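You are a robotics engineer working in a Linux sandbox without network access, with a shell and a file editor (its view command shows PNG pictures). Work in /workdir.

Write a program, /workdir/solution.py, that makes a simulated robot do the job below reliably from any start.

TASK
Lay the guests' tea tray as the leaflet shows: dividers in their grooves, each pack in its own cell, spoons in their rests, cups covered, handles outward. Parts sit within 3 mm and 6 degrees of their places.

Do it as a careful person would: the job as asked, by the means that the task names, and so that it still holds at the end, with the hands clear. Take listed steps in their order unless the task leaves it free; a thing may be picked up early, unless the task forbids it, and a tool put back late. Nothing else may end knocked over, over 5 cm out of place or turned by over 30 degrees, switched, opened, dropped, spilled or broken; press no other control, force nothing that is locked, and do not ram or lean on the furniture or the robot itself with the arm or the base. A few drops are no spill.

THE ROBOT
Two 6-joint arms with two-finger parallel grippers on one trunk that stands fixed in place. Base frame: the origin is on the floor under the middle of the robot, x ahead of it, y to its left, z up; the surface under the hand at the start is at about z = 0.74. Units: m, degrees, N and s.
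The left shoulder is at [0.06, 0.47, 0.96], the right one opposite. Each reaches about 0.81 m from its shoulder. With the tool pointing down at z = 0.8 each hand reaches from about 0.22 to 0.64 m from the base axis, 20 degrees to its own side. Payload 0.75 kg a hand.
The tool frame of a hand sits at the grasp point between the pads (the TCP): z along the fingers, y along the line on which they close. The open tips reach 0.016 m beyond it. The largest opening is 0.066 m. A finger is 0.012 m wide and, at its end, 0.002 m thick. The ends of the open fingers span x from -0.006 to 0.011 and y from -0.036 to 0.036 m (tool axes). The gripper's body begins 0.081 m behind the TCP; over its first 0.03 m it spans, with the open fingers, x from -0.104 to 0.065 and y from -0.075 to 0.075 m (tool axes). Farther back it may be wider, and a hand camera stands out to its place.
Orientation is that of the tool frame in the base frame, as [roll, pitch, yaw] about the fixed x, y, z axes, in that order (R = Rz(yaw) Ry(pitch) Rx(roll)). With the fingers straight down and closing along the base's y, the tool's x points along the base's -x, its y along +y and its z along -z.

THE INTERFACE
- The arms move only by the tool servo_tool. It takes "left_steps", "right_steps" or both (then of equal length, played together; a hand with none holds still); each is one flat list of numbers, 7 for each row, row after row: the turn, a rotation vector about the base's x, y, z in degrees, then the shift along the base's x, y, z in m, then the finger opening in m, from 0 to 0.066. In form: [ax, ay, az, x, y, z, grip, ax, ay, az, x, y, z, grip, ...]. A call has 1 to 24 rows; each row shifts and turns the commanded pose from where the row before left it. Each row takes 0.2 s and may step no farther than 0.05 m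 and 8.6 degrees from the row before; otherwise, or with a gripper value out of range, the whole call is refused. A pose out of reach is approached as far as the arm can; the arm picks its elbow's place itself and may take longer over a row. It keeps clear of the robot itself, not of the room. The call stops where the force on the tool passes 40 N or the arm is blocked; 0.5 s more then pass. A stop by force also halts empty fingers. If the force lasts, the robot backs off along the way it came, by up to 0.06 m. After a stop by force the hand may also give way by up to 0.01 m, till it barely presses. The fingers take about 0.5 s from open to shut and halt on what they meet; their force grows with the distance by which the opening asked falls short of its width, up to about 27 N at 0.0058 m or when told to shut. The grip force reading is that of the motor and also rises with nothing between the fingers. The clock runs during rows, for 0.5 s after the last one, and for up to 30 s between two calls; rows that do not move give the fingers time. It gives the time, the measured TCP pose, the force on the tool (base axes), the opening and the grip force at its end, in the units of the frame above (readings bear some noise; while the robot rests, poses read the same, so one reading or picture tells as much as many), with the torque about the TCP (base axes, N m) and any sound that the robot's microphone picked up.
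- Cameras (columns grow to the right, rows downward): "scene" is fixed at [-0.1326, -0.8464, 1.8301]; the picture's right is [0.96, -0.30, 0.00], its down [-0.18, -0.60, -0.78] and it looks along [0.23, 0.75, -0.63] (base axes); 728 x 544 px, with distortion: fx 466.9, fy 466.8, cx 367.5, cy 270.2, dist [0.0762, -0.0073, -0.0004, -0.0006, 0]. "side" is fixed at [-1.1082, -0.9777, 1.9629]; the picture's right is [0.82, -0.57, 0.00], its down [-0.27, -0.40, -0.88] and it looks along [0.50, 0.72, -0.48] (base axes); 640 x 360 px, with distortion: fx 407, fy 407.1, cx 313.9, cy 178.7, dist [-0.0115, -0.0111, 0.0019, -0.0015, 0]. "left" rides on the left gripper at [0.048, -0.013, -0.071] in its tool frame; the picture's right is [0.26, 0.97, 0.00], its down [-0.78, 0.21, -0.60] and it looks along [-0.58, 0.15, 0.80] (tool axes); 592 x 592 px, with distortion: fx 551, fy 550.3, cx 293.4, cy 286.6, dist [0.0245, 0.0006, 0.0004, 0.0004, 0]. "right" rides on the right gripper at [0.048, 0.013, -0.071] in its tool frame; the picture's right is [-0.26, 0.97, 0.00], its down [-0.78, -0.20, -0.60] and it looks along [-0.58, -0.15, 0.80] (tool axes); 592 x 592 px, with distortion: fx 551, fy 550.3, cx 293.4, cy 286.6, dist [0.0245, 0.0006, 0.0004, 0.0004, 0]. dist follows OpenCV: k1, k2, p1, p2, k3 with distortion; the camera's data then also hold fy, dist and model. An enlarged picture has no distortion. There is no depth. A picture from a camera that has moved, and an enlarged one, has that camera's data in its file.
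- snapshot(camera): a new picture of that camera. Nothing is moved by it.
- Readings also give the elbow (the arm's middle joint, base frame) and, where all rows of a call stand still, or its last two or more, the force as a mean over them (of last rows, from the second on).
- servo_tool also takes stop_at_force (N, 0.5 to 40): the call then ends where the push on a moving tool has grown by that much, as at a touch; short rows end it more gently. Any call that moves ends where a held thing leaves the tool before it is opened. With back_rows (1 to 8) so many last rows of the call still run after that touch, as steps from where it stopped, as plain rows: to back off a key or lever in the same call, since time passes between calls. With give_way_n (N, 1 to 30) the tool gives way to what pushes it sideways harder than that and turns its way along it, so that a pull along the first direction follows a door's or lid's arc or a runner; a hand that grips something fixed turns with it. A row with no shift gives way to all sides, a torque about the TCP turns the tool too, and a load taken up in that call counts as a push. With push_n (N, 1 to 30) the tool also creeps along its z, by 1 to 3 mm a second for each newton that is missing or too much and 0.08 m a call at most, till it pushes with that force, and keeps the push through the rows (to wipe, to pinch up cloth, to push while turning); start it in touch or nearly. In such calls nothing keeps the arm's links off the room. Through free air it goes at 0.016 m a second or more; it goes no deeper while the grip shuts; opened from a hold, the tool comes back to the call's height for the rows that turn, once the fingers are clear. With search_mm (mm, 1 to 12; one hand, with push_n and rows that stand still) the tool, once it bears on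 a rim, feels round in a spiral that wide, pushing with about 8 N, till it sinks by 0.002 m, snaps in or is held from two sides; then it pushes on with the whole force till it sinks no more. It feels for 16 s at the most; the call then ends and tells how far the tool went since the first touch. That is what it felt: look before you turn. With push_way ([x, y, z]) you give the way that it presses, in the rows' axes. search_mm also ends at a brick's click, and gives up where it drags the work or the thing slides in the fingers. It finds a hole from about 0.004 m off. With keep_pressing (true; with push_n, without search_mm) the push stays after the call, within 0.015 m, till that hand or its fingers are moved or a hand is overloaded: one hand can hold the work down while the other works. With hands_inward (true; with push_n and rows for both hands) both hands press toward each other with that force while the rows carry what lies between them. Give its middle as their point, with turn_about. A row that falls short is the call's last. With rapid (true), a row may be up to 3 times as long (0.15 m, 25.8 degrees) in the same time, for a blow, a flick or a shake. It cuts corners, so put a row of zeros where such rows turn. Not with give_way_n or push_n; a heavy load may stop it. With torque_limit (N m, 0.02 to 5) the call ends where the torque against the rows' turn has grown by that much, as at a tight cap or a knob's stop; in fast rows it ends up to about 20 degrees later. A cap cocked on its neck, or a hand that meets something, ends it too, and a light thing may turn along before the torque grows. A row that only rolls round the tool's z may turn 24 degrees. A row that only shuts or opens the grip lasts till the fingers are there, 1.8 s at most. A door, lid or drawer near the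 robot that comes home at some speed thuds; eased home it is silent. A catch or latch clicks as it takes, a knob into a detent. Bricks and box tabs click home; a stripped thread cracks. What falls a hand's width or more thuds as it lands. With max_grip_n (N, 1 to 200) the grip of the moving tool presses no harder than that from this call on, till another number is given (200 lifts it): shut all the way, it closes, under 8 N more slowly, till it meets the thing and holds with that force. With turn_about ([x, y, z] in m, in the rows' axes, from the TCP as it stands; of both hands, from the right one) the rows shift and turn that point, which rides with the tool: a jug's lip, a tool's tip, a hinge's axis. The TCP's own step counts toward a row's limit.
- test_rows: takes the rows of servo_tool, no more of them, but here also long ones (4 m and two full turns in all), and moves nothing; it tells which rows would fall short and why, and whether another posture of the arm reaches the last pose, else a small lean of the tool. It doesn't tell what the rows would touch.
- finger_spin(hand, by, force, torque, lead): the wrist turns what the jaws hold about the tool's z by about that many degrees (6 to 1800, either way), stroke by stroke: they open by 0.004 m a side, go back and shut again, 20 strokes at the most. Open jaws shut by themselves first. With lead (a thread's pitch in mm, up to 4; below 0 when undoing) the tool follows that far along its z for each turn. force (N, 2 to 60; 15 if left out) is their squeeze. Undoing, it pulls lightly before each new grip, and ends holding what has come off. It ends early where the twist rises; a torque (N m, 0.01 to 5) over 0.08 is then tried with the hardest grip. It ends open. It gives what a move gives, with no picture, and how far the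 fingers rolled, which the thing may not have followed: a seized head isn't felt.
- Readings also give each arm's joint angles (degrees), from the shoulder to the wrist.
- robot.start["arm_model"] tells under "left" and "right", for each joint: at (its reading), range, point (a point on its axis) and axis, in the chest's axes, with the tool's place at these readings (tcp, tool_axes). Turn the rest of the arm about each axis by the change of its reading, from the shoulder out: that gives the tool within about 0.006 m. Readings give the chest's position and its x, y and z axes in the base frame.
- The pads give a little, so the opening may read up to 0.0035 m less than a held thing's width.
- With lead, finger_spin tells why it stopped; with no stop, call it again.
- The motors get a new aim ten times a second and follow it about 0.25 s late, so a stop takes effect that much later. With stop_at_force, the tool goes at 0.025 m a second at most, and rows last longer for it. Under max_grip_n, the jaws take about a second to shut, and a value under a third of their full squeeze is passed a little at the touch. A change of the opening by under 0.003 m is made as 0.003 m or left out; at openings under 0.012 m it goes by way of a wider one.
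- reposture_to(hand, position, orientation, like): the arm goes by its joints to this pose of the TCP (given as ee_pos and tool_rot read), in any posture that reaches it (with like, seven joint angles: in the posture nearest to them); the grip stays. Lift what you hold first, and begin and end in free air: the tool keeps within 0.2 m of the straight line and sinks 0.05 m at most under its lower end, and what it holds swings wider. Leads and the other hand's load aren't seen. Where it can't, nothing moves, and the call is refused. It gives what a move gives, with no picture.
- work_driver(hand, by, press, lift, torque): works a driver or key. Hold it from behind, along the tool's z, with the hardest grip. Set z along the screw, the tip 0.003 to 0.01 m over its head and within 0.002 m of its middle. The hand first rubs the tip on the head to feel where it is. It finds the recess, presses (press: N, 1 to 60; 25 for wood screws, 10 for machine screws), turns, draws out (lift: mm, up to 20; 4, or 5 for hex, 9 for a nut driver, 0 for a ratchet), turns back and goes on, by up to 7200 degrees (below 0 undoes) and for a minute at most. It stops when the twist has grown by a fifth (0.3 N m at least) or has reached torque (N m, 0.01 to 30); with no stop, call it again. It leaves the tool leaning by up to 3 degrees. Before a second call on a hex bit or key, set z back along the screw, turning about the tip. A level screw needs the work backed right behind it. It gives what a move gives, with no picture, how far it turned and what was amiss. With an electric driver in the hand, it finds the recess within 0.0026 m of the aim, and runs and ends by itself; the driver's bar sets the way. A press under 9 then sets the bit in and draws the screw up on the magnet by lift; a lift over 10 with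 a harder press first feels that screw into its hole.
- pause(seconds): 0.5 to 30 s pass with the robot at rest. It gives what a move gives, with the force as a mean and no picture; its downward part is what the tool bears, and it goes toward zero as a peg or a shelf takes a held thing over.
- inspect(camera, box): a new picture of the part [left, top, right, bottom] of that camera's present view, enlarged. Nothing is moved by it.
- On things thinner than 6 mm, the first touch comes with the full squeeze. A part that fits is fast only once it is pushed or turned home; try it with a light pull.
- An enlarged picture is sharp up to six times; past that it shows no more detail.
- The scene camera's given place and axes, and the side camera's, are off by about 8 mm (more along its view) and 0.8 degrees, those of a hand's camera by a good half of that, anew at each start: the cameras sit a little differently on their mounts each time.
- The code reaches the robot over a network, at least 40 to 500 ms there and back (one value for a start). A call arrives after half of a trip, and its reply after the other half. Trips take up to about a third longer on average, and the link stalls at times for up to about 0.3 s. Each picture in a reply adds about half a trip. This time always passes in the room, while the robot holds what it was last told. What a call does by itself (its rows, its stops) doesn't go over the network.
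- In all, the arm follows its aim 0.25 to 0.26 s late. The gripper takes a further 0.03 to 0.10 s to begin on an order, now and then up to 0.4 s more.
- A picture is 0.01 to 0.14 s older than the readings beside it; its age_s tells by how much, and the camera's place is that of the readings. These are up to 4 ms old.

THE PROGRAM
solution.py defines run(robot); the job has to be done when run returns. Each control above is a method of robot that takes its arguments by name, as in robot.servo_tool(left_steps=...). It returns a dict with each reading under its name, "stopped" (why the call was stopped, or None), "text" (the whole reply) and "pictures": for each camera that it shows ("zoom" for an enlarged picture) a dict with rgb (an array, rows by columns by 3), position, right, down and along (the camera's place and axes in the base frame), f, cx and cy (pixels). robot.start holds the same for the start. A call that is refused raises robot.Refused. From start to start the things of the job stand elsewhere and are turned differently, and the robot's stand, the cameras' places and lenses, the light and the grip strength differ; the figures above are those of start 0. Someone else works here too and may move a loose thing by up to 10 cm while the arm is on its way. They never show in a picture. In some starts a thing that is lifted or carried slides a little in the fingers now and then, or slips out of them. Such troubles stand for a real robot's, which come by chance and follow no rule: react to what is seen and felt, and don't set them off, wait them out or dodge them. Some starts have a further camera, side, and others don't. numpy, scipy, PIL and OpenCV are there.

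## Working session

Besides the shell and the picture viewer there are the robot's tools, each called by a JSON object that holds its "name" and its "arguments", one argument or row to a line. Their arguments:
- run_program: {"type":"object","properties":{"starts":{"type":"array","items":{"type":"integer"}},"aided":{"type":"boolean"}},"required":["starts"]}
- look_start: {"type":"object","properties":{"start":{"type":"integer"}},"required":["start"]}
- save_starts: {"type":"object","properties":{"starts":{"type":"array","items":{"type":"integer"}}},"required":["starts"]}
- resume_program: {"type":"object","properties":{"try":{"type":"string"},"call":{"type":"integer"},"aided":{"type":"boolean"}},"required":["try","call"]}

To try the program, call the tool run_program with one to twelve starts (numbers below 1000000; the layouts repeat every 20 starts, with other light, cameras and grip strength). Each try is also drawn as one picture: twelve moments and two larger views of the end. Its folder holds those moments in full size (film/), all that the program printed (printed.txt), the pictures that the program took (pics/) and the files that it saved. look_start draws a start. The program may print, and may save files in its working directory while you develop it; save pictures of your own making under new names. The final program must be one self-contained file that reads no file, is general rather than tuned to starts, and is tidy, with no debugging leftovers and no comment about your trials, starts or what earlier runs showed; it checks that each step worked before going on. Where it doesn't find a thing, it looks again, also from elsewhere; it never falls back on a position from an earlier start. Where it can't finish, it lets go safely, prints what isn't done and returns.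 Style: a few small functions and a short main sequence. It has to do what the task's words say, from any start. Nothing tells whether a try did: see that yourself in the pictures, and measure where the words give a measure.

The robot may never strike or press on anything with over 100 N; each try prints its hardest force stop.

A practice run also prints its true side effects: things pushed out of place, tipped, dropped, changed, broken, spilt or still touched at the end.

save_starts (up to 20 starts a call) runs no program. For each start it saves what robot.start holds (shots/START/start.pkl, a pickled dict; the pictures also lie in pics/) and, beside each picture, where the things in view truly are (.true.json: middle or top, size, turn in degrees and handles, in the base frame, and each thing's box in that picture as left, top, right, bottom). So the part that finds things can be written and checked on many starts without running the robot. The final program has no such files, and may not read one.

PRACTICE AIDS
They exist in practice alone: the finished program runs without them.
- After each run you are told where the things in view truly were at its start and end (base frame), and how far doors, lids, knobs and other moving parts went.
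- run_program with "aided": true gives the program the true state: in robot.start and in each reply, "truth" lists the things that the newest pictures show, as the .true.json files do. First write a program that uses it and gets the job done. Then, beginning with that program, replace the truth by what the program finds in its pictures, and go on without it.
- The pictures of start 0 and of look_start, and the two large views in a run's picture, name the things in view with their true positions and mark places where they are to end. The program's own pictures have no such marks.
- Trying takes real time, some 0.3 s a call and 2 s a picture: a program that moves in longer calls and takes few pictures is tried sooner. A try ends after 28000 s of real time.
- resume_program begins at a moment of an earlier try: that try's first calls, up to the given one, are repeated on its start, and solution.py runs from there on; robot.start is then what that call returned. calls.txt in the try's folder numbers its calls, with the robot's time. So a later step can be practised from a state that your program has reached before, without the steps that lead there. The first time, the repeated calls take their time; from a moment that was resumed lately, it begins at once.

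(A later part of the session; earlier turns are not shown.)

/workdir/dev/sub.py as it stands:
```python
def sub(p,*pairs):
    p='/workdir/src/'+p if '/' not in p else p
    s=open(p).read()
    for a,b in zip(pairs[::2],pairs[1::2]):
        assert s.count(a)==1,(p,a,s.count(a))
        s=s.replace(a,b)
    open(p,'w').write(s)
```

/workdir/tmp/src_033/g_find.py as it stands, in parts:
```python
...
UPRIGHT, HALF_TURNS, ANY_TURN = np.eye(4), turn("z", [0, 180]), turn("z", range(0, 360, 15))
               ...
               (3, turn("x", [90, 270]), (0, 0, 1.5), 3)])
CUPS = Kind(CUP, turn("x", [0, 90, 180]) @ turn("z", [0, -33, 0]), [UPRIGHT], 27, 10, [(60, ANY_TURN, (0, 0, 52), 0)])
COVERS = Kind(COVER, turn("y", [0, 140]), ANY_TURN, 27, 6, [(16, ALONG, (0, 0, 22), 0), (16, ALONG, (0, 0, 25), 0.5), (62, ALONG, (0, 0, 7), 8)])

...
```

```bash
cd /workdir && cat src/h_plan.py src/i_world.py
```

```text
# ---------------------------------------------------------------- grips, obstacles and plans

PINCH, TIP_CORNERS = np.array([4.5, 0, 8]) * MM, np.array([(-0.3, 0, 17), (9.5, 0, 17)]) * MM
BACK, SPARE, CARRY_COST = 0.07, 11, 4.0
MARGINS, BEYOND_EDGE = (1, 3, 6, 10, 16), 0.002

Grips = collections.namedtuple("Grips", "tool width cost press")
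Carry = collections.namedtuple("Carry", "cost arm start grip width press end settle")


def skin(hulls, step):
    """Points spread over the surfaces of convex pieces."""
    points = []
    for hull in hulls:
        planes = ConvexHull(hull).equations
        axes = [np.linspace(a, b, int((b - a) / step) + 2) for a, b in zip(hull.min(0), hull.max(0))]
        p = np.stack(np.meshgrid(*axes), -1).reshape(-1, 3)
        p = p[abs((p @ planes[:, :3].T + planes[:, 3]).max(1)) < 0.7 * step]
        for _ in range(8):
            beyond = p @ planes[:, :3].T + planes[:, 3]
            p = p - planes[beyond.argmax(1), :3] * beyond.max(1)[:, None]
        points.append(p)
    return np.vstack(points)


@functools.cache
def hand(gap):
    """Points on the hand with its fingers this many millimetres apart."""
    hulls = fingers(gap).hulls
    return np.vstack([skin(hulls[::2], 6 * MM), skin(hulls[1::2], 14 * MM), skin(PALM.hulls, 22 * MM)])


def opening(width):
    return min(66, round(width + SPARE))


@functools.cache
def grips(kind):
    """Tool poses in the part's frame at which the hand clears the part.

    A thin part that lies flat is taken with the very tips, which are then pressed down on the ground.
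    """
    rows = []
    for (width, frames, point, cost), lean in itertools.product(kind.holds, range(-176, 184, 8)):
        for G in shift(*np.multiply(point, MM)) @ frames @ turn("y", 180 + lean) @ shift(*-PINCH):
            points = hand(opening(width))
            if (kind.shape.depth(moved(G, points)) < np.where(points[:, 2] > -0.04, -1 * MM, -5 * MM)).all():
                rows.append((G, width, cost, 0))
                for rest in kind.rests if kind.thin else ():
                    lack = 1.5 * MM - moved(rest @ G, TIP_CORNERS)[:, 2].min()
                    if lack > 0 and tilt(rest @ G) > 130:
                        rows.append((shift(*lack * rest[2, :3]) @ G, width, cost + 1, 3 * MM))
    return Grips(*map(np.array, zip(*rows)))


def cells(points):
    return np.clip((points[..., :2] - np.array(AREA)[:, 0]) / MM, 0, np.ptp(AREA, axis=1) / MM - 2).round().astype(np.int32)


def paint(heights, things):
    for hull in sorted((moved(T, hull) for shape, T in things for hull in shape.hulls), key=lambda h: h[:, 2].max()):
        cv2.fillConvexPoly(heights, cv2.convexHull(cells(hull)[:, ::-1]), hull[:, 2].max())
    return heights


def disc(radius):
    return cv2.getStructuringElement(cv2.MORPH_ELLIPSE, (2 * radius + 1,) * 2)


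def bare_ground(views, things):
    """Heights without the job's things: whatever else is not seen to be table counts as an obstacle."""
    points = grid(*AREA, 4 * MM, TABLE)
    size = np.round(np.ptp(AREA, axis=1)[::-1] / MM).astype(int)
    unknown = cv2.resize(np.float32(votes(views, "table", points)), size) < 0.2
    known = cv2.dilate(paint(np.zeros(unknown.shape, np.float32), things), disc(12)) > 0
    x = AREA[0][0] + np.arange(size[1])[:, None] * MM
    other = cv2.morphologyEx(np.uint8(unknown & ~known), cv2.MORPH_OPEN, disc(9))
    front = percentile_filter((x * other * (x < 0.33)).max(0), 65, 400)
    return np.float32(TABLE + np.where(x <= front + 0.015 * other, BEYOND_EDGE, other * np.interp(x, (0.7, 0.8), (0.022, 0.12))))


class Terrain:
    """The heights of all that stands on the table, and the same grown by each margin."""

    def __init__(self, ground, things, shunned=()):
        self.heights, self.shunned = paint(ground.copy(), things), shunned
        self.grown = np.array([cv2.dilate(self.heights, disc(m)) + np.float32(m * MM) for m in MARGINS])

    def lack(self, points, level):
        """How far a set of points would have to rise to keep a margin from everything."""
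        at = cells(points)
        return (self.grown[level, at[..., 0], at[..., 1]] - points[..., 2]).max(-1)

    def supports(self, area, step):
        """A grid of points on whatever a thing would come to lie on."""
        points = grid(*area, step)
        at = cells(points)
        points[..., 2] = percentile_filter(self.heights[at[..., 0], at[..., 1]], 65, round(0.025 / step))
        return points

    def crowding(self, tools, points):
        """The cost of the hand's nearness to other things (its tips may come nearest) and to poses that have failed."""
        level, cost = np.digitize(-points[:, 2], (0.0, 0.05)), np.zeros(len(tools))
        for first in range(0, len(tools), 200):
            body = moved(tools[first:first + 200], points)
            passed = sum(self.lack(body, level + k) < 0 for k in range(3))
            cost[first:first + 200] = np.array([np.inf, 1.2, 0.3, 0])[passed]
        return cost + sum(3 * np.exp(-((tools - T) ** 2 @ (3, 3, 3, 1000)).sum(1)) for T in self.shunned)

    def level_spots(self, tray, radius, spacing):
        """Places where a part of this radius (millimetres) can stand for a while, densest between the arms."""
        heights = self.heights[::3, ::3].copy()
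        for x, y, r in RECESSES:
            cv2.circle(heights, cells(moved(tray, np.array([[x, y, 0]]) * MM))[0, ::-1] // 3, r // 3 + 1, 0, -1)
        low, high = cv2.erode(heights, disc(radius // 3)), cv2.dilate(heights, disc(radius // 3 + 2))
        level = (high - low < MM) & (abs(high[..., None] - (TABLE, BOARD, TABLE + 0.02)) < 0.5 * MM).any(-1)
        points = np.c_[np.argwhere(level) * 3 * MM + np.array(AREA)[:, 0], high[level]]
        points = points[(points[:, 0] > 0.26) & (points[:, 0] < 0.58) & (abs(points[:, 1]) < 0.5)]
        spots = []
        while len(points):
            spots.append(points[norm(points[:, :2] - (0.3, 0)).argmin()])
            points = points[norm(points - spots[-1]) > spacing * (1 + 6 * abs(spots[-1][1]))]
        return shift(*np.reshape(spots, (-1, 3)).T)


def body_gap(tools):
    """The hand's distance from the beam on which the arms stand."""
    return norm(np.maximum(moved(tools, PALM.corners)[..., ::2] - (0.14, 0.8), 0)).min(-1)


def reach_cost(arm, tools):
    """The cost of the arm's posture at each tool pose: infinite where it cannot work there."""
    lean = 180 - tilt(tools)
    near = (lean < 62) & (norm(tools[..., :3, 3] - HAND * tools[..., :3, 2] - shoulder(arm.side)) < UPPER + FORE + 0.02)
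    T, cost = tools[near], np.full(lean.shape, np.inf, np.float32)
    q = arm.solve(T)
    room = np.min([slack(q), slack(arm.solve(T @ shift(z=-BACK))), slack(arm.solve(shift(z=0.05) @ T)) + 4], 0)
    posture = 8 / (np.maximum(room, 0) + 2) + (q[:, 3] / 90) ** 2 + 0.4 * (q[:, 5] / 120) ** 2
    cost[near] = np.where((room > 1) & (body_gap(T) > 0.062), (lean[near] / 35) ** 2 + posture, np.inf)
    return cost


def possible_stops(kind, start, vacant, tray, terrain):
    """Poses in which a part can be put down on its way: vacant places of its kind, and level ground."""
    stops = [T @ turn("z", yaw) for T in vacant for yaw in (range(0, 360, 30) if kind is CUPS else [0])]
    stops = [T for T in stops if kind is not CUPS or terrain.lack(moved(T, CUP_HANDLE.corners), 1) < 0]
    for rest in kind.rests[:1 if tilt(start) < 45 else 2 + (kind is PACKS)]:
        yaws = range(0, 360 // len(kind.twins) if rest[2, 2] == 1 else 360, 30)
        radius = int(np.percentile(norm(moved(rest, kind.inside)[:, :2]), 75) / MM)
        spots = terrain.level_spots(tray, min(radius, 24), 0.02 if len(yaws) == 1 else 0.035)
        poses = (spots[:, None] @ turn("z", yaws) @ rest).reshape(-1, 4, 4)
        stops += list(poses[terrain.lack(moved(poses, skin(kind.shape.hulls, 8 * MM)), 1) < 4.5 * MM])
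    return stops


def cheapest_way(picks, puts):
    """The cheapest chain of carries from pose 0 to pose 1, as its cost and rows of arm, grip, from and to."""
    to_go = np.where(np.arange(picks.shape[1]) == 1, 0, np.inf).astype(np.float32)
    for _ in range(4):
        onward = puts + to_go[:, None]
        totals = (picks + onward.min(1, keepdims=True)).swapaxes(0, 1)
        to_go = totals.min((1, 2)) + CARRY_COST
        to_go[1] = 0
    way, here = [], 0
    while here != 1 and len(way) < 4:
        a, g = np.unravel_index(totals[here].argmin(), totals[here].shape)
        way.append((a, g, here, onward[a, :, g].argmin()))
        here = way[-1][-1]
    return to_go[0] - CARRY_COST, way


def slants(kind, start):
    """The poses in which a part may be let go so that it drops flat, with their costs in a place and on the ground.

    A spoon or a cover that lies upside down is stood on its end, right side up, and left to topple.
    """
    rolls = (0, -12, 12, -24, 24, -48, 48) if kind is SPOONS else (0,)
    rows = [(shift(z=abs(roll) * MM / 12) @ turn("y", roll), *[(roll / 18) ** 2] * 2) for roll in rolls]
    if tilt(start) > 75 and kind in (SPOONS, COVERS):
        radius, angle, yaws = (0.058, 75, HALF_TURNS) if kind is SPOONS else (0.025, 40, ANY_TURN[::4])
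        rows += [(T @ shift(y=-radius, z=2 * MM) @ turn("x", angle) @ shift(y=radius) @ inv(T), np.inf, 8) for T in yaws]
    return map(np.array, zip(*rows))


def plan_carry(arms, kind, start, goal, stops, terrain):
    """The first carry on the cheapest way to the goal, which may lead over stops to change grip or hand."""
    grip, (aslant, in_place, on_ground) = grips(kind), slants(kind, start)
    poses = np.array([start, goal, *stops])[:, None, None] @ aslant[:, None] @ kind.twins
    costs = np.array([[reach_cost(arm, T[:, :, None] @ grip.tool) for T in poses] for arm in arms])
    costs += grip.cost + np.where(poses[:, :1, 0, 2, 3] < TABLE + 0.03, on_ground, in_place)[..., None, None]
    picks, puts, checked = costs[:, :, 0].min(2), costs.min((2, 3)), set()
    brink = np.r_[0, 0, np.interp(poses[2:, 0, 0, 0, 3], (0.27, 0.33), (3, 0))].astype(np.float32)
    while True:
        cost, way = cheapest_way(picks, puts + brink[:, None])
        fresh = {(a, s) for a, _, *ends in way for s in ends} - checked
        if np.isinf(cost) or not fresh:
            break
        for a, s in fresh:
            for width in set(grip.width):
                usable = np.isfinite(costs[a, s]) & (grip.width == width)
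                costs[a, s][usable] += terrain.crowding((poses[s, :, :, None] @ grip.tool)[usable], hand(opening(width)))
            picks[a, s], puts[a, s] = costs[a, s, 0].min(0), costs[a, s].min((0, 1))
        checked |= fresh
    a, g, _, s = way[0]
    roll, twin = divmod(costs[a, s, :, :, g].argmin(), len(kind.twins))
    return Carry(cost, arms[a], poses[0, 0, costs[a, 0, 0, :, g].argmin()], grip.tool[g], grip.width[g], grip.press[g],
                 poses[s, roll, twin], inv(aslant[roll]))


def route(arm, goal, terrain, body):
    """Legs to a tool pose: up, across as low as is safe, and down. It swerves from tall things and the table's edge."""
    k, ways = np.arange(24), []
    elbow, wrist, read = links(arm.side, np.linspace(arm.angles, arm.solve(goal), len(k)))
    straight, forearm = arm.true(read), np.linspace(elbow[:, :3, 3], wrist[:, :3, 3], 16, axis=1) - (0, 0, 0.04)
    points = np.hstack([moved(straight, body), forearm])
    for swerve in (0, -0.15, 0.15, -0.3, 0.3, -0.45, 0.45):
        aside = np.outer(swerve * np.sin(np.pi * k / k[-1]), np.cross((0, 0, 1), (goal - arm.tool)[:3, 3]))
        lack = terrain.lack(points + aside[:, None], -1) + 4 * MM
        aside[:, 2] = (lack - 0.012 * (abs(k - k[:, None]) - 1).clip(0)).max(1).clip(0)
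        tools = shift(*aside.T) @ straight
        q = np.unwrap(np.vstack([arm.angles, arm.solve(tools)]), period=360, axis=0)[1:]
        risks = tools[:, 2, 3] + 2 * (0.32 - tools[:, 0, 3]).clip(0) + 20 * (0.06 - body_gap(tools)).clip(0) + 0.1 * (2 - slack(q)).clip(0)
        ways.append((risks.mean() + 0.03 * abs(swerve), aside[[0, -1], 2], np.clip(q, JOINT_LOW, JOINT_HIGH)))
    _, (up, down), across = min(ways, key=lambda way: way[0])
    rise = [*arm.solve(shift(z=np.linspace(0, up, 4)[1:-1]) @ arm.tool).clip(JOINT_LOW, JOINT_HIGH), across[0]]
    fall = arm.solve(shift(z=np.linspace(down, 0, 4)[1:]) @ goal)
    return [rise][:int(up > 0)] + [across[1:]] + [fall][:int(down > 0)]


def tray_costs(arms, trays):
    """How awkward the whole job is for each pose of the tray, if each step's parts come from its usual side."""
    total = np.zeros(len(trays))
    for step in STEPS:
        tools = np.array(step.places)[:, None, None] @ step.kind.twins[:, None] @ grips(step.kind).tool[grips(step.kind).cost < 2]
        steep = 180 - tilt(tools[0]) < (58 if step.kind is DIVIDERS else 45 if len(step.kind.twins) < 5 else 30)
        cost = {arm.side: np.array([reach_cost(arm, T @ tools[:, steep]).min(1) for T in trays]) for arm in arms}
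        own = cost.pop(step.side)
        over = cost.popitem()[1] + CARRY_COST + (own.min(1, keepdims=True) if step.kind.thin else 2)
        total += np.minimum(np.minimum(own, over), 40).sum(1)
    return total


def free_pulls(tray, terrain):
    """The shifts by which the tray can be drawn nearer over bare table, each with its price."""
    outline = skin(TRAY.hulls[:1], 10 * MM) * (1, 1, 0)
    for dx, dy in itertools.product(np.arange(0, -0.24, -0.015), np.arange(-0.12, 0.121, 0.015)):
        way, length = shift(*np.linspace((0, 0), (dx, dy), 10)[2:].T) @ tray, np.hypot(dx, dy)
        at = cells(moved(way, outline))
        overhang = (terrain.heights[at[-1, :, 0], at[-1, :, 1]] > TABLE + MM).mean()
        if length > 0.03 and overhang < 0.1 and (terrain.grown[1, at[..., 0], at[..., 1]] < TABLE + 0.006).all():
            yield np.array([dx, dy, 0]), 3 + 2 * (length > 0.048) + 15 * length + 150 * overhang


def plan_pull(arms, tray, terrain, surroundings):
    """The shift, the arm and the grip on the rim for drawing the tray within reach; None if little is gained."""
    rim = np.array([turn("z", side) @ shift(along, -(0.167 if side % 180 else 0.117), z) @ turn("z", flip) @ turn("y", 180 + lean)
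                    for side, flip, lean, z in itertools.product((0, 90, 180, 270), (0, 180), range(-40, 41, 10), (0.0285, 0.0295))
                    for along in np.arange(-0.15, 0.151, 0.01) if abs(along) < 0.101 or side % 180 == 0]) @ shift(*-PINCH)
    at_start = [reach_cost(arm, tray @ rim) for arm in arms] + terrain.crowding(tray @ rim, hand(17)) + 500 * (rim[:, 2, 3] - 0.0365)
    plans = [(tray_costs(arms, [tray])[0], None)]
    for pull, price in free_pulls(tray, surroundings):
        aside = norm(unit((tray @ rim - tray)[:, :2, 3]) - unit(pull[:2]))
        costs = at_start + [reach_cost(arm, shift(*pull) @ tray @ rim) for arm in arms] + (aside / 0.12) ** 2
        a, k = np.unravel_index(costs.argmin(), costs.shape)
        plans.append((tray_costs(arms, [shift(*pull) @ tray])[0] + price + max(costs.min() - 3, 0) / 3, (pull, arms[a], rim[k])))
    return min(plans, key=lambda plan: plan[0])[1]


# ---------------------------------------------------------------- what is known of the table

GOOD, SURE = 0.36, 0.45
SEARCH_AREA = (0.24, 0.72), (-0.52, 0.66)
SEARCH_POINTS = list(itertools.product((0.37, 0.58), (-0.39, -0.17, 0.06, 0.29, 0.52)))


def stands_on(slab, at, T):
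    return (abs((inv(at) @ T)[:2, 3]) < slab.corners[:, :2].max(0)).all()


class Part:
    """A part with its pose (None while it is held or lost) and the place in the tray that it has been given."""

    def __init__(self, name, step, colour):
        self.name, self.kind, self.colour = name, step.kind, colour
        self.pose = self.place = None
        self.last_seen, self.given_up = np.array([0.5, -SIGN[step.side] * 0.35]), False

    def lose(self):
        self.last_seen, self.pose, self.place = self.pose[:2, 3], None, None


class Job:
    """The arms, where the tray, the boards and the parts are, and which places are in doubt."""

    def __init__(self, robot):
        self.arms = [Arm(robot, side) for side in SIGN]
        self.arms[0].partner, self.arms[1].partner = self.arms[::-1]
        self.parts = [Part(name, step, colour) for step in STEPS for name, colour in zip(step.names, step.colours)]
        self.fixtures, self.doubts, self.shunned, self.patience = [], [], [], 25
        self.ground, self.drawn_to = np.full(np.round(np.ptp(AREA, axis=1) / MM).astype(int), np.float32(TABLE)), np.eye(4)

    @property
    def tray(self):
        return self.fixtures[0][1]

    def standing(self, but=None):
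        return [(part.kind.shape, part.pose) for part in self.parts if part is not but and part.pose is not None]

    def terrain(self, but=None):
        return Terrain(self.ground, self.fixtures + self.standing(but), self.shunned)

    def around(self, point, but=None):
        """The things that may hide something at a point."""
        return [(shape, T, -0.4 * MM) for shape, T in self.fixtures + self.standing(but) if norm(T[:2, 3] - point[:2]) < shape.radius + 0.1]

    def move_fixture(self, k, T):
        """Notes a new pose of the tray or a board, and of what stands on it."""
        shape, old = self.fixtures[k]
        T = shift(*T[:2, 3], TABLE) @ turn("z", heading(T))
        for part in self.parts:
            if part.pose is not None and stands_on(shape, old, part.pose):
                part.pose = T @ inv(old) @ part.pose
        self.fixtures[k] = shape, T


def home(arm):
    return shift(0.25, -SIGN[arm.side] * 0.45, 1.08) @ turn("y", 180)


def park(arm, terrain):
    arm.gap = OPEN
    if arm.adrift or norm((arm.tool - home(arm))[:3, 3]) > 0.04:
        arm.follow(route(arm, home(arm), terrain, hand(66)))
        arm.jump(home(arm))


def travel(job, arm, goal, load=()):
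    """Takes the tool to a pose over everything, after the other hand has made room."""
    terrain = job.terrain()
    park(arm.partner, terrain)
    body = np.vstack([hand(round(arm.width / MM)), load]) if len(load) else hand(66)
    arm.follow(route(arm, goal, terrain, body), 0.7 if len(load) else 1)
    if arm.adrift:
        arm.jump(goal)


def look_round(arm, earlier):
    """Views of the arm's side of the table from directions that the earlier ones lack."""
    points, views = grid((0.27, 0.74), (-0.12, 0.64) if arm.side == "left" else (-0.5, 0.25), 0.05, TABLE + 0.04), []
    for _ in range(9):
        arm.move(best_outlook(arm, points.reshape(-1, 3), earlier + views, 0.38), 1)
        views.append(arm.look())
    arm.move(home(arm), 1)
    return views


def survey(job):
    """Looks over the whole table with both hands until they are calibrated on what they see."""
    views = []
    for arm in job.arms:
        arm.jump(home(arm))
    for _ in range(3):
        for arm in job.arms:
            views += look_round(arm, [view for view in views if view.arm is arm])
            calibrate_camera(arm, [view for view in views if view.arm is arm])
        align_views(job.arms, views)
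        job.fixtures = find_fixtures(views)
        for reaches, freedom in STAGES:
            job.fixtures, misfit = bundle(job.arms, views, job.fixtures, reaches, freedom)
        note("calibrated", misfit, job.tray[:2, 3], heading(job.tray))  #D
        if misfit < 1.35:
            break
    return views


def resting_poses(job, part, views, area):
    """Scored poses of a part: in its stands or places if it is thin, else on level ground where its colour shows."""
    kind, known = part.kind, [(shape, T, 0) for shape, T in job.standing()]
    if not kind.thin:
        for spot in likely_spots(kind, part.colour, views, job.terrain().supports(area, 0.005), known)[:12]:
            yield identify(kind, part.colour, views, spot, known)
        return
    stands = (job.fixtures[1][1] @ shift(np.array([-75, 0, 75]) * MM, 0, 8 * MM) if kind is DIVIDERS
              else job.fixtures[2][1] @ shift(np.array([-90, -35]) * MM, -76 * MM, 20 * MM))
    for T in [*stands, *(job.tray @ place for step in STEPS if step.kind is kind for place in step.places)]:
        if all(norm(T[:3, 3] - other[:3, 3]) > 0.012 for _, other, _ in known):
            T, score, _ = fit(kind.shape, T, best_views(views, T[:3, 3], 8), (6, 4, 2, 1, 1), spread(2, 3), job.around(T[:3, 3]))
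            yield score * (score > SURE), T


def fallen_poses(job, part, views, area):
    """Scored poses of a part that may lie in any way, the best first. Wood among wood, and what is mostly hidden, count less."""
    kind, found = part.kind, []
    for view in views:
        view.mark_strange(job.fixtures, job.standing())
    fits = [fit(kind.shape, T, views, (8, 5, 3, 2), spread(8, 4), job.around(T[:3, 3]))
            for T in likely_poses(kind, part.colour, views, job.terrain(), area)]
    for T, _, _ in sorted(fits, key=lambda f: -f[1] * strange_edges(views, moved(f[0], kind.shape.edges[:, :3])).mean())[:3]:
        others = job.around(T[:3, 3])
        score, T = scored(kind, part.colour, views, best_of_look_alikes(kind, views, T, others), others)
        shown, whole = (sum(len(view.outline(kind.shape, T, hiding)[0]) for view in views) for hiding in (others, ()))
        found.append((score * min(1, shown / (0.55 * whole + 1)) - 0.1 * (part.colour == "wood"), T))
    note(" fallen", part.name, *["%.2f %s %.0f" % (s, (T[:3, 3] * 1e3).round(), tilt(T)) for s, T in found])  #D
    return sorted(found, key=lambda f: -f[0])


def locate_lost(job, search, views, area, enough):
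    for part in sorted(job.parts, key=lambda part: part.kind is MILKS):
        for score, T in search(job, part, views, area) if part.pose is None else ():
            if score > enough and all(shape.depth(moved(inv(other) @ T, part.kind.inside)).max() < 3 * MM for shape, other in job.standing()):
                part.pose = T
                note(" located", part.name, score, T[:3, 3] * 1e3, tilt(T))  #D
                break


def look_over(job, area):
    """New views of an area, by the hand on whose side it lies."""
    arm, views = job.arms[int(np.mean(area[1]) < 0.04)], []
    arm.gap, points = OPEN, grid(*area, 0.03, TABLE + 0.03).reshape(-1, 3)
    for _ in range(4 if all(part.pose is not None or part.given_up for part in job.parts) else 6):
        travel(job, arm, best_outlook(arm, points, views, 0.28))
        views.append(arm.look())
    return views


def refind_fixture(job, k, views):
    """Fits the tray or a board to views of it, wherever near its last place it now stands."""
    (shape, old), others = job.fixtures[k], [(shape, T, 1.5 * MM) for shape, T in job.standing()]
    rough = find_slab(views, shape, old[1, 3] + np.array([-0.12, 0.12]), heading(old) + np.arange(-30, 31, 2), job.fixtures[:k] + job.fixtures[k + 1:])
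    fits = [fit(shape, T, views, (12, 8, 5, 3, 2, 1, 1), spread((0.01, 0.01, 4), (10, 10, 0.05)), others) for T in (old, rough)]
    T, score, _ = max(fits, key=lambda f: f[1])
    note(" fixture", k, [round(f[1], 2) for f in fits], dp(old, T))  #D
    if score > 0.3:
        job.move_fixture(k, T)


def tell_spoon_faces(job, arm, part):
    """Only enlarged views show which face of a spoon is up."""
    others, views = job.around(part.pose[:3, 3], part), []
    for _ in range(4):
        travel(job, arm, best_vantage(arm, [(SPOON, part.pose, 0)], others, views))
        views.append(arm.look(moved(part.pose, 1.3 * SPOON.corners)))

    def likeness(T):
        return sum(fit_about(SPOON, T, [view], (18, 12, 7, 4, 2, 2), spread(4, 2), others)[1] for view in views)
    note(" faces", tilt(part.pose), likeness(part.pose), likeness(part.pose @ shift(z=3 * MM) @ turn("y", 180)))  #D
    part.pose = max(part.pose, part.pose @ shift(z=3 * MM) @ turn("y", 180), key=likeness)


def enclosed(job, part):
    """A divider beside a pack, or a cup under its cover, shows too little of itself to be checked again."""
    later = [other.place for other in job.parts if (part.kind, other.kind) in ((DIVIDERS, PACKS), (CUPS, COVERS))]
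    return part.place is not None and any(place is not None and norm((place - part.place)[:2, 3]) < 0.02 for place in later)


def review(job, point):
    """Looks over the surroundings of a point anew and brings up to date whatever stands there."""
    note("REVIEW", np.array(point))  #D
    area = np.array([np.clip(point[k] + np.array([-0.15, 0.15]), *SEARCH_AREA[k]) for k in (0, 1)])
    views, (low, high) = look_over(job, area), area.T
    for k, (shape, T) in enumerate(job.fixtures):
        if (abs(T[:2, 3] - (low + high) / 2) < (high - low) / 2 + 0.06).all():
            refind_fixture(job, k, views)
    for part in job.parts[::-1]:
        if part.pose is not None and ((low < part.pose[:2, 3]) & (part.pose[:2, 3] < high)).all() and not enclosed(job, part):
            confirm(job, part, views)
    lost = [part for part in job.parts if part.pose is None]
    locate_lost(job, fallen_poses, views, area, 0.41)
    locate_lost(job, resting_poses, views, area, GOOD)
    for part in lost:
        if part.kind is SPOONS and part.pose is not None:
            tell_spoon_faces(job, views[0].arm, part)
    keep("job", state(job))  #D


def confirm(job, part, views, rise=2):
    """Fits a part anew. If it should be in plain sight and is not there, it counts as lost."""
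    shape, others = part.kind.shape, job.around(part.pose[:3, 3], part)
    reaches = (10, 6, 3, 2, 1.5) if len(views) == 1 else (5, 3, 2, 1, 1)
    T, score, _ = fit(shape, part.pose, views, reaches, spread(1, np.where(abs(part.pose[2, :3]) > 0.9, rise, 2)), others)
    samples = sum(len(view.outline(shape, T, others)[0]) for view in views)
    note("  confirm", part.name, score, samples, dp(part.pose, T))  #D
    if score > 0.3:
        part.pose = T
    elif samples > 30:
        part.lose()
    return score > 0.3


def recover(job):
    """Looks anew at each doubtful place, then farther and farther round for whatever is lost."""
    while job.doubts:
        point = job.doubts[0]
        job.doubts = [other for other in job.doubts if norm(other - point) > 0.06]
        review(job, point)
    for part in job.parts:
        for point in sorted(SEARCH_POINTS, key=lambda point: norm(point - part.last_seen)):
            if part.pose is None and not part.given_up:
                review(job, point)
        part.given_up = part.pose is None


def take_stock(job):
    """Finds everything on the table, and marks what else stands there as an obstacle."""
    views = survey(job)
    locate_lost(job, resting_poses, views, SEARCH_AREA, SURE)
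    job.ground = bare_ground(views, job.fixtures + job.standing())
    recover(job)
    job.ground = bare_ground(views, job.fixtures + job.standing())
    keep("job", state(job))  #D
```

```bash
cd /workdir && cat src/j_job.py; echo ------; cat dev/debug.py; echo -----; cat dev/hook.py; echo ----; cat dev/sum.py; cat build.sh; cat dev/p5.py
```

```text
# ---------------------------------------------------------------- handling

SEARCH_OFFSETS = [turn("z", 137.5 * k)[:2, 0] * 0.55 * MM * k ** 0.5 for k in range(15)]


def holding(arm, carry):
    return arm.gap == 0 and abs(arm.width / MM - carry.width) < min(4.5, 0.6 * carry.width)


def let_go(arm, width):
    arm.set_gap(opening(width) * MM)
    arm.move(arm.tool @ shift(z=-BACK))


def pick(job, part, carry):
    """Takes a part up; gives its pose in the tool's frame."""
    arm, above = carry.arm, carry.start @ carry.grip @ shift(z=-BACK)
    part.pose, arm.gap = carry.start, opening(carry.width) * MM
    travel(job, arm, above)
    for back in (0.03, 0):
        if not confirm(job, part, [arm.look()]) or apart(part.kind, carry.start, part.pose) > 6 * MM:
            arm.move(above)
            raise Trouble("it is not where it was", carry.start)
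        tool = part.pose @ carry.grip @ shift(z=-back)
        arm.move(tool)
        arm.trim(PINCH, moved(tool, PINCH[None])[0], (2 if back else 1) * MM, tries=4)
    if carry.press:
        arm.dip(PINCH, moved(tool, PINCH[None])[0], carry.press)
    arm.set_gap(0, max_grip_n=part.kind.squeeze)
    off = untwist(inv(arm.tool) @ part.pose @ carry.grip)
    note("  gripped", arm.width * 1e3, dp(np.eye(4), twist(off)))  #D
    part.lose()
    if not holding(arm, carry):
        let_go(arm, carry.width)
        raise Trouble("the grip missed", tool)
    return twist(off * (0, 1, 0, 1, 0, 1)) @ inv(carry.grip)


def held_pose(arm, shape, hold, views, others=()):
    """Where a part sits in the fingers, between which it may have slid or turned."""
    fits = []
    for angle, dz in itertools.product((0, -8, 8, -18, 18), (0, 6 * MM, -6 * MM)):
        slip = shift(*PINCH) @ shift(z=dz) @ turn("y", angle) @ shift(*-PINCH)
        fits.append(fit(shape, arm.tool @ slip @ hold, views, (16, 10, 6, 3, 2, 2), spread(1, 1) * len(views), others))
        if fits[-1][1] > 0.5:
            break
    T, score, _ = max(fits, key=lambda f: f[1])
    note("  held" if len(views) == 1 else "  watched", score, len(fits), dp(arm.tool @ hold, T))  #D
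    return inv(arm.tool) @ T if score > 0.25 else hold


def watched_hold(job, arm, shape, hold):
    """The hold as the other hand's camera finds it from two sides, measured against the tray itself."""
    watcher, views, seen = arm.partner, [], []
    for _ in range(2):
        T = arm.tool @ hold
        others = [(fingers(round(arm.width / MM)), arm.tool, MM), (PALM, arm.tool, 0), *[(*thing, MM) for thing in job.standing()]]
        watcher.move(best_vantage(watcher, [(shape, T, MM), (TRAY, job.tray, 0)], others, views), 1)
        view = watcher.look(np.r_[moved(T, shape.corners), T[:3, 3] + 0.07 * np.r_[np.eye(3), -np.eye(3)]])
        tray, score, _ = fit_about(TRAY, job.tray, [view], (18, 12, 7, 4, 2, 2), spread(0.15, 3), [*others, (shape, T, 4 * MM)])
        about = shift(*T[:3, 3]) @ turn("z", heading(job.tray))  #D
        note("  tray", score, len(view.outline(TRAY, tray, others)[0]), dp(about, tray @ inv(job.tray) @ about))  #D
        keep("watch", arm.tool, hold, job.tray, arm.width, state(job))  #D
        view.pose = job.tray @ inv(tray) @ view.pose
        views.append(view)
        seen += [(view, arm.tool)] if score > 0.25 else []
    if not seen:
        raise Trouble("the tray is not where it was", job.tray)
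    for view, tool in seen:
        view.pose = arm.tool @ inv(tool) @ view.pose
    return held_pose(arm, shape, hold, [view for view, _ in seen], [*others, (TRAY, job.tray, 0)])


def enter(arm, foot, mouth):
    """Tries gently to pass a point of the held part through a narrow mouth."""
    arm.trim(foot, mouth, 0.35 * MM, 2.3 * MM)
    for more in (0.05, 0.45):
        arm.dip(foot, mouth, 3 * MM, more)
        note("   enter", (moved(arm.tool, foot[None])[0] - mouth) * 1e3, arm.force)  #D
        if moved(arm.tool, foot[None])[0, 2] < mouth[2] - 2.5 * MM:
            return True
    return False


def lower(arm, end, hold):
    """Lowers a held part in short steps; gives the height at which it came to bear."""
    before, height = np.inf, (arm.tool @ hold - end)[2, 3]
    while MM < height < before - MM:
        arm.move(shift(z=max(height - 8 * MM, -3 * MM)) @ end @ inv(hold), 0.3, touching=True)
        before, height = height, (arm.tool @ hold - end)[2, 3]
        note("   lower", dp(end, arm.tool @ hold), arm.force)  #D
    return height


def insert(job, arm, kind, hold, end):
    """Feels a held part into a place of the tray, in a spiral round where it is seen to be."""
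    rim = kind.rim
    for k, offset in enumerate(SEARCH_OFFSETS):
        if k % 3 == 0:
            hold = watched_hold(job, arm, kind.shape, hold)
        if np.degrees(norm(untwist(inv(end) @ arm.tool @ hold)[:3])) > 1.2:
            arm.move(shift(z=rim + 4 * MM) @ end @ inv(hold))
        aim = end @ shift(*offset)
        if enter(arm, hold[:3, 3], aim[:3, 3] + (0, 0, rim)):
            rim = lower(arm, aim, hold)
            note("  lowered to", rim * 1e3, "try", k + 1, dp(end, arm.tool @ hold))  #D
            if rim > 3.5 * MM:
                hold = watched_hold(job, arm, kind.shape, hold)
                rim = (arm.tool @ hold - end)[2, 3]
            if rim < 3.5 * MM:
                return hold
        arm.trim(hold[:3, 3], end[:3, 3] + (0, 0, rim), MM, 3 * MM, 2)
    raise Trouble("it does not go in", end)


def even_out(job, arm, hold, end):
    """Slides a held spoon along its rests, which do not guide it lengthwise."""
    for _ in range(3):
        hold = watched_hold(job, arm, SPOON, hold)
        off = (inv(end) @ arm.tool @ hold)[:3, 3]
        note("  lowered spoon", _, dp(end, arm.tool @ hold))  #D
        if abs(off[1]) < MM and off[2] < 2.5 * MM:
            return
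        arm.trim(hold[:3, 3], end[:3, 3] + (0, 0, MM), 0.4 * MM, tries=6)


def put(job, arm, kind, hold, end):
    """Carries a held part to a place of the tray, to its stand or to level ground."""
    in_tray = any(norm((job.tray @ place - end)[:3, 3]) < 5 * MM for step in STEPS if step.kind is kind for place in step.places)
    rim = kind.rim * in_tray
    travel(job, arm, shift(z=rim + 0.02) @ end @ inv(hold), moved(hold, skin(kind.shape.hulls, 10 * MM)))
    hold = held_pose(arm, kind.shape, hold, [arm.look()])
    arm.move(shift(z=rim + 6 * MM) @ end @ inv(hold))
    if not in_tray:
        lower(arm, end, hold)
    elif kind is SPOONS:
        even_out(job, arm, insert(job, arm, kind, hold, end), end)
    else:
        insert(job, arm, kind, hold, end)


def carry_over(job, part, carry):
    """One carry. If the part cannot be put where it should go, it goes back to where it came from."""
    arm, hold = carry.arm, pick(job, part, carry)
    try:
        put(job, arm, part.kind, hold, carry.end)
    except Trouble as trouble:
        note("TROUBLE in put", trouble, arm.width * 1e3, arm.tool[:3, 3] * 1e3)  #D
        job.doubts.append(arm.tool[:2, 3])
        if holding(arm, carry):
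            put(job, arm, part.kind, hold, carry.start)
            part.pose = carry.start
        raise
    finally:
        let_go(arm, carry.width)
    part.pose = carry.end @ carry.settle
    if not confirm(job, part, [arm.look()], 0.4):
        raise Trouble("it does not stand where it was put", carry.end)
    part.pose = carry.end @ carry.settle


def draw_tray(job):
    """Draws the tray nearer by its rim where the arms could not otherwise serve all its places."""
    loose = [(shape, T) for shape, T in job.standing() if not stands_on(TRAY, job.tray, T)]
    plan = plan_pull(job.arms, job.tray, job.terrain(), Terrain(job.ground, job.fixtures[1:] + loose))
    if plan is None:
        return
    pull, arm, grip = plan
    note("pull", pull * 1e3, arm.side, grip[:3, 3] * 1e3, 180 - tilt(grip))  #D
    travel(job, arm, job.tray @ grip @ shift(z=-BACK))
    T, score, _ = fit(TRAY, job.tray, [arm.look()], (8, 4, 2, 1, 1), spread(0.2, 1.5), [(*thing, MM) for thing in job.standing()])
    note("  tray", score, dp(job.tray, T))  #D
    if score < 0.25:
        raise Trouble("the tray is not where it was", job.tray)
    job.move_fixture(0, T)
    arm.gap = 17 * MM
    for back in (0.015, 0):
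        arm.move(job.tray @ grip @ shift(z=-back))
        arm.trim(PINCH, moved(job.tray @ grip @ shift(z=-back), PINCH[None])[0], MM, tries=4)
    arm.set_gap(0, max_grip_n=200)
    note(" rim gripped", arm.width * 1e3)  #D
    start, lag, lead = arm.tool, pull, 0 * pull
    try:
        for _ in range(3):  # the arm is soft, so its aim has to run ahead
            if norm(lag) > 5 * MM:
                arm.follow([arm.solve(shift(*np.linspace(pull - lag, pull + lead, 4)[1:].T) @ start)], 0.25, touching=True)
                lag = (pull - (arm.tool - start)[:3, 3]) * (1, 1, 0)
                lead = np.clip(lead + lag, -0.03, 0.03)
                note(" pulled", lag * 1e3, arm.force)  #D
    finally:
        arm.move(arm.tool, 0.3, touching=True)
        job.move_fixture(0, shift(*(arm.tool - start)[:2, 3]) @ job.tray)
        let_go(arm, 6)
    review(job, job.tray[:2, 3])


# ---------------------------------------------------------------- the job

def seated(job, part, place):
    """Whether a part sits in a place. All but the spoons are centred by the place itself."""
    offs = [untwist(inv(job.tray @ place @ twin) @ part.pose) for twin in part.kind.twins]
    off = min(offs, key=lambda x: norm(x[:3]))
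    angle = np.degrees(norm(off[:3] * ((1, 0.4, 1) if part.kind is SPOONS else (1, 1, len(offs) <= 4))))
    if norm(off[3:]) < 0.02: note("  off", part.name, off[3:] * 1e3, angle)  #D
    return norm(off[3:5]) < (2.8 if part.kind is SPOONS else 5) * MM and abs(off[5]) < 4.5 * MM and angle < 4.5


def open_places(job, step):
    """The step's places that are still to be filled, the farthest first. A cover needs its cup."""
    filled = [part.place for part in job.parts if part.place is not None]
    tasks = [(name, place) for name, place in zip(step.names, step.places) if not any(place is other for other in filled)
             and (step.kind is not COVERS or any((place == other)[:2, 3].all() for other in filled))]
    return sorted(tasks, key=lambda task: -norm((job.tray @ task[1])[:3, 3] - shoulder(step.side)))


def next_carry(job, step, parts, place):
    """The cheapest way to begin bringing one of these parts to a place."""
    goal = job.tray @ place
    strays = [part for part in parts if stands_on(TRAY, job.tray, part.pose)]
    parts = [part for part in parts if norm((part.pose - goal)[:2, 3]) < 0.03] or strays or parts
    plans = [(plan_carry(job.arms, step.kind, part.pose, goal, [], job.terrain(part)), part) for part in parts]
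    if min(carry.cost for carry, _ in plans) > CARRY_COST + 2.5:
        plans = []
        for part in parts:
            others = [other.pose for other in job.parts if other is not part and other.kind is step.kind and other.pose is not None]
            vacant = [T for T in (job.tray @ place for _, place in open_places(job, step)) if all(norm((T - other)[:2, 3]) > 0.03 for other in others)]
            stops = possible_stops(step.kind, part.pose, vacant, job.tray, job.terrain(part))
            plans.append((plan_carry(job.arms, step.kind, part.pose, goal, stops, job.terrain(part)), part))
    return min(plans, key=lambda plan: plan[0].cost)


def advance(job, step, name, place):
    """Makes one carry toward filling a place; tells whether there is more to do."""
    recover(job)
    free = [part for part in job.parts if part.name == name and part.place is None and part.pose is not None]
    for part in free:
        if seated(job, part, place):
            part.place = place
            return False
    if not free:
        return False
    if norm((job.drawn_to - job.tray)[:2, 3]) > 0.015:
        draw_tray(job)
        job.drawn_to = job.tray
        return True
    carry, part = next_carry(job, step, free, place)
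    note("CARRY", name, carry.arm.side, carry.cost, carry.start[:2, 3], tilt(carry.start), carry.end[:2, 3], tilt(carry.end), "lean", 180 - tilt(np.array([carry.start, carry.end]) @ carry.grip), carry.width, "press" * int(carry.press > 0))  #D
    keep("job", state(job))  #D
    if np.isinf(carry.cost):
        job.doubts.append(part.pose[:2, 3])
        part.lose()
        return False
    job.shunned += [carry.start @ carry.grip, carry.end @ carry.grip]
    carry_over(job, part, carry)
    return True


def check(job):
    """Looks the tray over, and frees the places whose parts do not sit as they should."""
    job.doubts.append(job.tray[:2, 3])
    recover(job)
    for part in job.parts:
        if part.place is not None and not seated(job, part, part.place):
            part.place = None


def persist(job, action, *details):
    """Repeats an action while it tells that there is more to do, and after trouble while patience lasts."""
    job.shunned = []
    for _ in range(12):
        try:
            if job.patience == 0 or not action(job, *details):
                return
        except Trouble as trouble:
            note("TROUBLE", details[1:2], trouble)  #D
            job.doubts += [T[:2, 3] for T in trouble.poses]
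            job.patience -= 1


def lay(job, step):
    """One step of the leaflet. What its check finds undone gets two more turns."""
    for _ in range(3):
        tasks = open_places(job, step)
        for name, place in tasks:
            persist(job, advance, step, name, place)
        if tasks:
            persist(job, check)


def run(robot):
    job = Job(robot)
    try:
        take_stock(job)
        for step in 2 * STEPS:  # the second round mends what was disturbed later
            lay(job, step)
        for arm in job.arms:
            park(arm, job.terrain())
    except Trouble as trouble:
        print("Stopped:", trouble)
    for part in job.parts:
        if part.place is None:
            print("Not done:", part.name)
------


import pickle as _pk, time as _tm, traceback as _tb
np.set_printoptions(precision=3, suppress=True, linewidth=200)
class Recorder:
    def __init__(s, robot):
        s.r, s.Refused, s.start, s.f, s.n, s.truth = robot, robot.Refused, robot.start, open('log.pkl', 'wb'), 0, robot.start.get('truth')
        s.keep('start', {}, robot.start)
    def keep(s, name, k, r):
        d = {a: b for a, b in r.items() if a != 'pictures'}
        d['pictures'] = {c: {a: b for a, b in p.items() if a != 'rgb'} for c, p in r.get('pictures', {}).items()}
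        s.last = d; s.time = d.get('time_s', s.__dict__.get('time', 0)); s.truth = d.get('truth', s.truth)
        _pk.dump((name, k, d), s.f); s.f.flush()
    def __getattr__(s, name):
        def call(**k):
            s.n += 1
            if s.time > CAP and k.get('camera') != 'scene': raise TimeoutError('cap')
            try: r = getattr(s.r, name)(**k)
            except s.Refused as e:
                _pk.dump((name, k, {'refused': str(e)}), s.f); raise
            s.keep(name, k, r); return r
        return call
_run = run
def run(robot):
    global REC
    REC = robot if 'replay' in dir(type(robot)) else Recorder(robot)
    try: _run(REC)
    except Exception: note('CRASH', _tb.format_exc()); print('CRASH', _tb.format_exc().splitlines()[-1])
    try: REC.snapshot(camera='scene')
    except Exception: pass
    import resource; print('cpu %.0f s, %d MB' % (_tm.process_time(), resource.getrusage(0).ru_maxrss / 1024))

def state(job):
    return dict(fixtures=[T for _, T in job.fixtures], parts=[(p.name, p.pose, p.place) for p in job.parts], arms=[(a.errors, a.mount, getattr(a, 'cast', None), a.angles) for a in job.arms], ground=None if getattr(job, 'kept', 0) is job.ground else (setattr(job, 'kept', job.ground) or job.ground))
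def note(*a):
    if a[0].startswith('   ') and not VERBOSE: return
    print('%4.0f' % REC.time, '#%d' % REC.n, *[('%.2f' % x if isinstance(x, (float, np.floating)) else np.round(x, 2) if isinstance(x, np.ndarray) else x) for x in a], file=NOTES, flush=True)
def dp(A, B):
    x = untwist(inv(A) @ B); return 'mm[%.1f %.1f %.1f] deg[%.1f %.1f %.1f]' % (*x[3:] * 1e3, *np.degrees(x[:3]))
def keep(name, *a):
    _pk.dump(('keep', name, a), REC.f); REC.f.flush()
VERBOSE = True
CAP = 2400
NOTES = open('notes.txt', 'w')
-----


# dev only: lets parts go in mid-carry, to practise finding them again
_travel, _carry_over = travel, carry_over
ODDS = {DIVIDERS: .4, PACKS: .15, BOTTLES: .35, MILKS: .25, SPOONS: .7, CUPS: .5, COVERS: .5}
DROP = dict(part=None, done=set(), rng=None)
def carry_over(job, part, carry):
    if DROP['rng'] is None: DROP['rng'] = np.random.default_rng(int(abs(job.tray[0, 3]) * 1e7))
    far = norm((carry.end - carry.start)[:2, 3]) > 0.1
    DROP['part'] = (part, carry) if far and id(part) not in DROP['done'] and DROP['rng'].uniform() < ODDS[part.kind] else None
    DROP['done'].add(id(part))
    _carry_over(job, part, carry)
def travel(job, arm, goal, load=()):
    if len(load) and DROP['part']:
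        (part, carry), DROP['part'], real = DROP['part'], None, arm.robot
        class Slip:
            def servo_tool(s, **k):
                rows = np.reshape(k[arm.side + '_steps'], (-1, 7)); cut = int(DROP['rng'].uniform(0.15, 0.85) * len(rows))
                rows[cut:, 6] = min(0.066, arm.width + 0.012); arm.robot = real
                real.servo_tool(**{arm.side + '_steps': rows[:cut + 2].ravel().tolist()})
                r = dict(real.servo_tool(**{arm.side + '_steps': [0.0] * 7})); r['stopped'] = 'the held thing left the tool (hook)'
                return r
        park(arm.partner, job.terrain()); arm.robot = Slip()
    _travel(job, arm, goal, load)
CAP = 2100
----
"""sum.py RUN [-v]: one line per start of a dev run, judged on the last truth"""
import sys,glob,pickle,re,numpy as np
def load(d):
    out=[]
    with open(d+'/log.pkl','rb') as f:
        while True:
            try: c=pickle.load(f)
            except Exception: return out
            if c[0]!='keep': out.append(c)
GOAL=[('divider',x,76,44,0) for x in(-114,-76,-38)]+[(n,x,76,53,0) for n,x in(('green',-133),('breakfast',-95),('coffee pack',-57),('sugar',-19))]+[('bottle',110,68,81,None),('milk',0,-18,24,None),('milk',0,-78,24,None),('spoon',-50,-45.5,33,0),('spoon',50,-45.5,33,0),('tea cup',-119.2,-40,43,180),('tea cup',119.2,-40,43,0),('cover',-108,-40,84,None),('cover',108,-40,84,None)]
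for d in sorted(glob.glob(f'/workdir/runs/{sys.argv[1]}_start*'),key=lambda d:int(d.split('start')[1])):
    C=load(d);notes=open(d+'/notes.txt').read();tr=C[-1][2].get('truth',[]);line=''
    tray=[t for c in C for t in c[2].get('truth',[]) if t['name']=='tea tray']
    if tray:
        t=tray[-1];a=np.radians(t['yaw']);R=np.array([[np.cos(a),np.sin(a),0],[-np.sin(a),np.cos(a),0],[0,0,1]]);o=np.r_[t['centre'][:2],.74];worst=0
        for n,x,y,z,yaw in GOAL:
            c=[(R@(np.array(u['centre'])-o)*1e3-(x,y,z),u) for k in [k for k in C if 'truth' in k[2]][-6:] for u in k[2]['truth'] if n in u['name']]
            if not c: line+=f' {n}:unseen';continue
            e,u=min(c,key=lambda c:np.linalg.norm(c[0]));dy=0 if yaw is None else (u['yaw']-t['yaw']-yaw+90)%180-90
            ti=u.get('tilt',0);ti=min(ti,180-ti) if n=='divider' else ti
            if '-v' in sys.argv or np.linalg.norm(e)>2.6 or abs(dy)>4.5 or ti>4: line+=f' {n}:{e.round(1)} y{dy:.0f} t{ti}'
            else: worst=max(worst,np.linalg.norm(e))
        line+=f' worst {worst:.1f}'
    T=[c[2]['time_s'] for c in C if 'time_s' in c[2]][-1]
    print(d.split('/')[-1],f'{T:.0f}s {len(C)}c carries {notes.count("CARRY")} slips {sum("left the tool" in str(c[2].get("stopped")) for c in C)} trouble {len(re.findall("TROUBLE (?!in put)",notes))} reviews {notes.count("REVIEW")} short {notes.count("SHORT")}',line,'|',open(d+'/printed.txt').read().replace('\n',';') if glob.glob(d+'/printed.txt') else '')
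#!/bin/bash
# build.sh [extra files...] : src + extras -> solution.py
cd /workdir && cat src/[a-z]_*.py "$@" > solution.py && python -m py_compile solution.py
"""plans for fallen parts"""
from rep import *
R=Replay('031_start28');rng=np.random.default_rng(1)
for name,call,rests in (('spoon',430,(1,2)),('cover',900,(0,1)),('cup',590,(1,2)),('divider',60,(0,)),('bottle',320,(1,))):
  if sys.argv[1:] and name not in sys.argv[1:]: continue
  j=R.job(call);step=[s for s in STEPS if name in s.names][0];part=[p for p in j.parts if p.name==name and p.place is None][0];kind=part.kind
  ter=j.terrain(part);spots=ter.level_spots(j.tray,20,.03)
  for r in rests:
    for k in range(4):
        for _ in range(200):
            T=spots[rng.integers(len(spots))]@turn('z',rng.uniform(0,360))@kind.rests[r]
            if ter.lack(moved(T,skin(kind.shape.hulls,8*MM)),0)<2*MM and abs(T[1,3])<.35: break
        part.pose=T;t=time.time();c,_=next_carry(j,step,[part],open_places(j,step)[0][1])
        print(name,r,T[:3,3],'%.0f'%heading(T),'->',c.arm.side,'%.1f'%c.cost,c.end[:3,3],'%.0f'%tilt(c.end),'lean',(180-tilt(np.array([c.start,c.end])@c.grip)).round(),c.width,'%.1fs'%(time.time()-t),flush=True)
import resource;print(resource.getrusage(0).ru_maxrss/1024)
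```

```bash
cd /workdir && ./build.sh dev/debug.py && cd dev && timeout 550 python p5.py cup
```

```text
cup 1 [ 0.501 -0.157  0.778] -18 -> right 5.4 [0.354 0.134 0.75 ] 0 lean [42. 48.] 60 0.5s
cup 1 [0.552 0.024 0.77 ] 52 -> right 17.3 [ 0.379 -0.385  0.778] 90 lean [43. 43.] 60 1.0s
cup 1 [ 0.547 -0.294  0.778] 112 -> right 9.7 [ 0.379 -0.385  0.778] 90 lean [7. 7.] 60 0.8s
cup 1 [ 0.61  -0.273  0.778] -76 -> right 6.8 [0.354 0.134 0.75 ] 0 lean [43. 48.] 60 0.6s
cup 2 [ 0.413 -0.101  0.826] 48 -> right 16.3 [ 0.379 -0.327  0.778] 90 lean [52. 40.] 60 0.9s
cup 2 [0.578 0.004 0.806] -136 -> left inf [0.578 0.004 0.806] 180 lean [4. 4.] 60 0.8s
cup 2 [0.344 0.265 0.814] -89 -> left 20.3 [0.343 0.39  0.778] 90 lean [44. 59.] 60 0.9s
cup 2 [ 0.353 -0.32   0.814] -44 -> left inf [ 0.353 -0.32   0.814] 180 lean [4. 4.] 60 1.1s
187.53125
```

```bash
cd /workdir/dev && python - <<'E'
from sub import sub
sub('/workdir/src/g_find.py','[UPRIGHT], 27, 10, [(60, ANY_TURN, (0, 0, 52), 0)])','[UPRIGHT], 27, 10,\n            [(60, ANY_TURN, (0, 0, 52), 0), (60, ANY_TURN[::3], (0, 0, 22), 3)])')
E
cat sub.py; cd .. && ./build.sh dev/debug.py && cd dev && timeout 550 python p5.py cup
```

```text
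def sub(p,*pairs):
    p='/workdir/src/'+p if '/' not in p else p
    s=open(p).read()
    for a,b in zip(pairs[::2],pairs[1::2]):
        assert s.count(a)==1,(p,a,s.count(a))
        s=s.replace(a,b)
    open(p,'w').write(s)
cup 1 [ 0.501 -0.157  0.778] -18 -> right 5.4 [0.354 0.134 0.75 ] 0 lean [42. 48.] 60 0.5s
cup 1 [0.552 0.024 0.77 ] 52 -> right 17.3 [ 0.379 -0.385  0.778] 90 lean [43. 43.] 60 1.0s
cup 1 [ 0.547 -0.294  0.778] 112 -> right 9.7 [ 0.379 -0.385  0.778] 90 lean [7. 7.] 60 0.9s
cup 1 [ 0.61  -0.273  0.778] -76 -> right 6.8 [0.354 0.134 0.75 ] 0 lean [43. 48.] 60 0.9s
cup 2 [ 0.413 -0.101  0.826] 48 -> right 16.3 [ 0.379 -0.327  0.778] 90 lean [52. 40.] 60 1.0s
cup 2 [0.578 0.004 0.806] -136 -> left inf [0.578 0.004 0.806] 180 lean [4. 4.] 60 0.7s
cup 2 [0.344 0.265 0.814] -89 -> left 20.3 [0.343 0.39  0.778] 90 lean [44. 59.] 60 1.0s
cup 2 [ 0.353 -0.32   0.814] -44 -> left inf [ 0.353 -0.32   0.814] 180 lean [4. 4.] 60 1.1s
188.73046875
```

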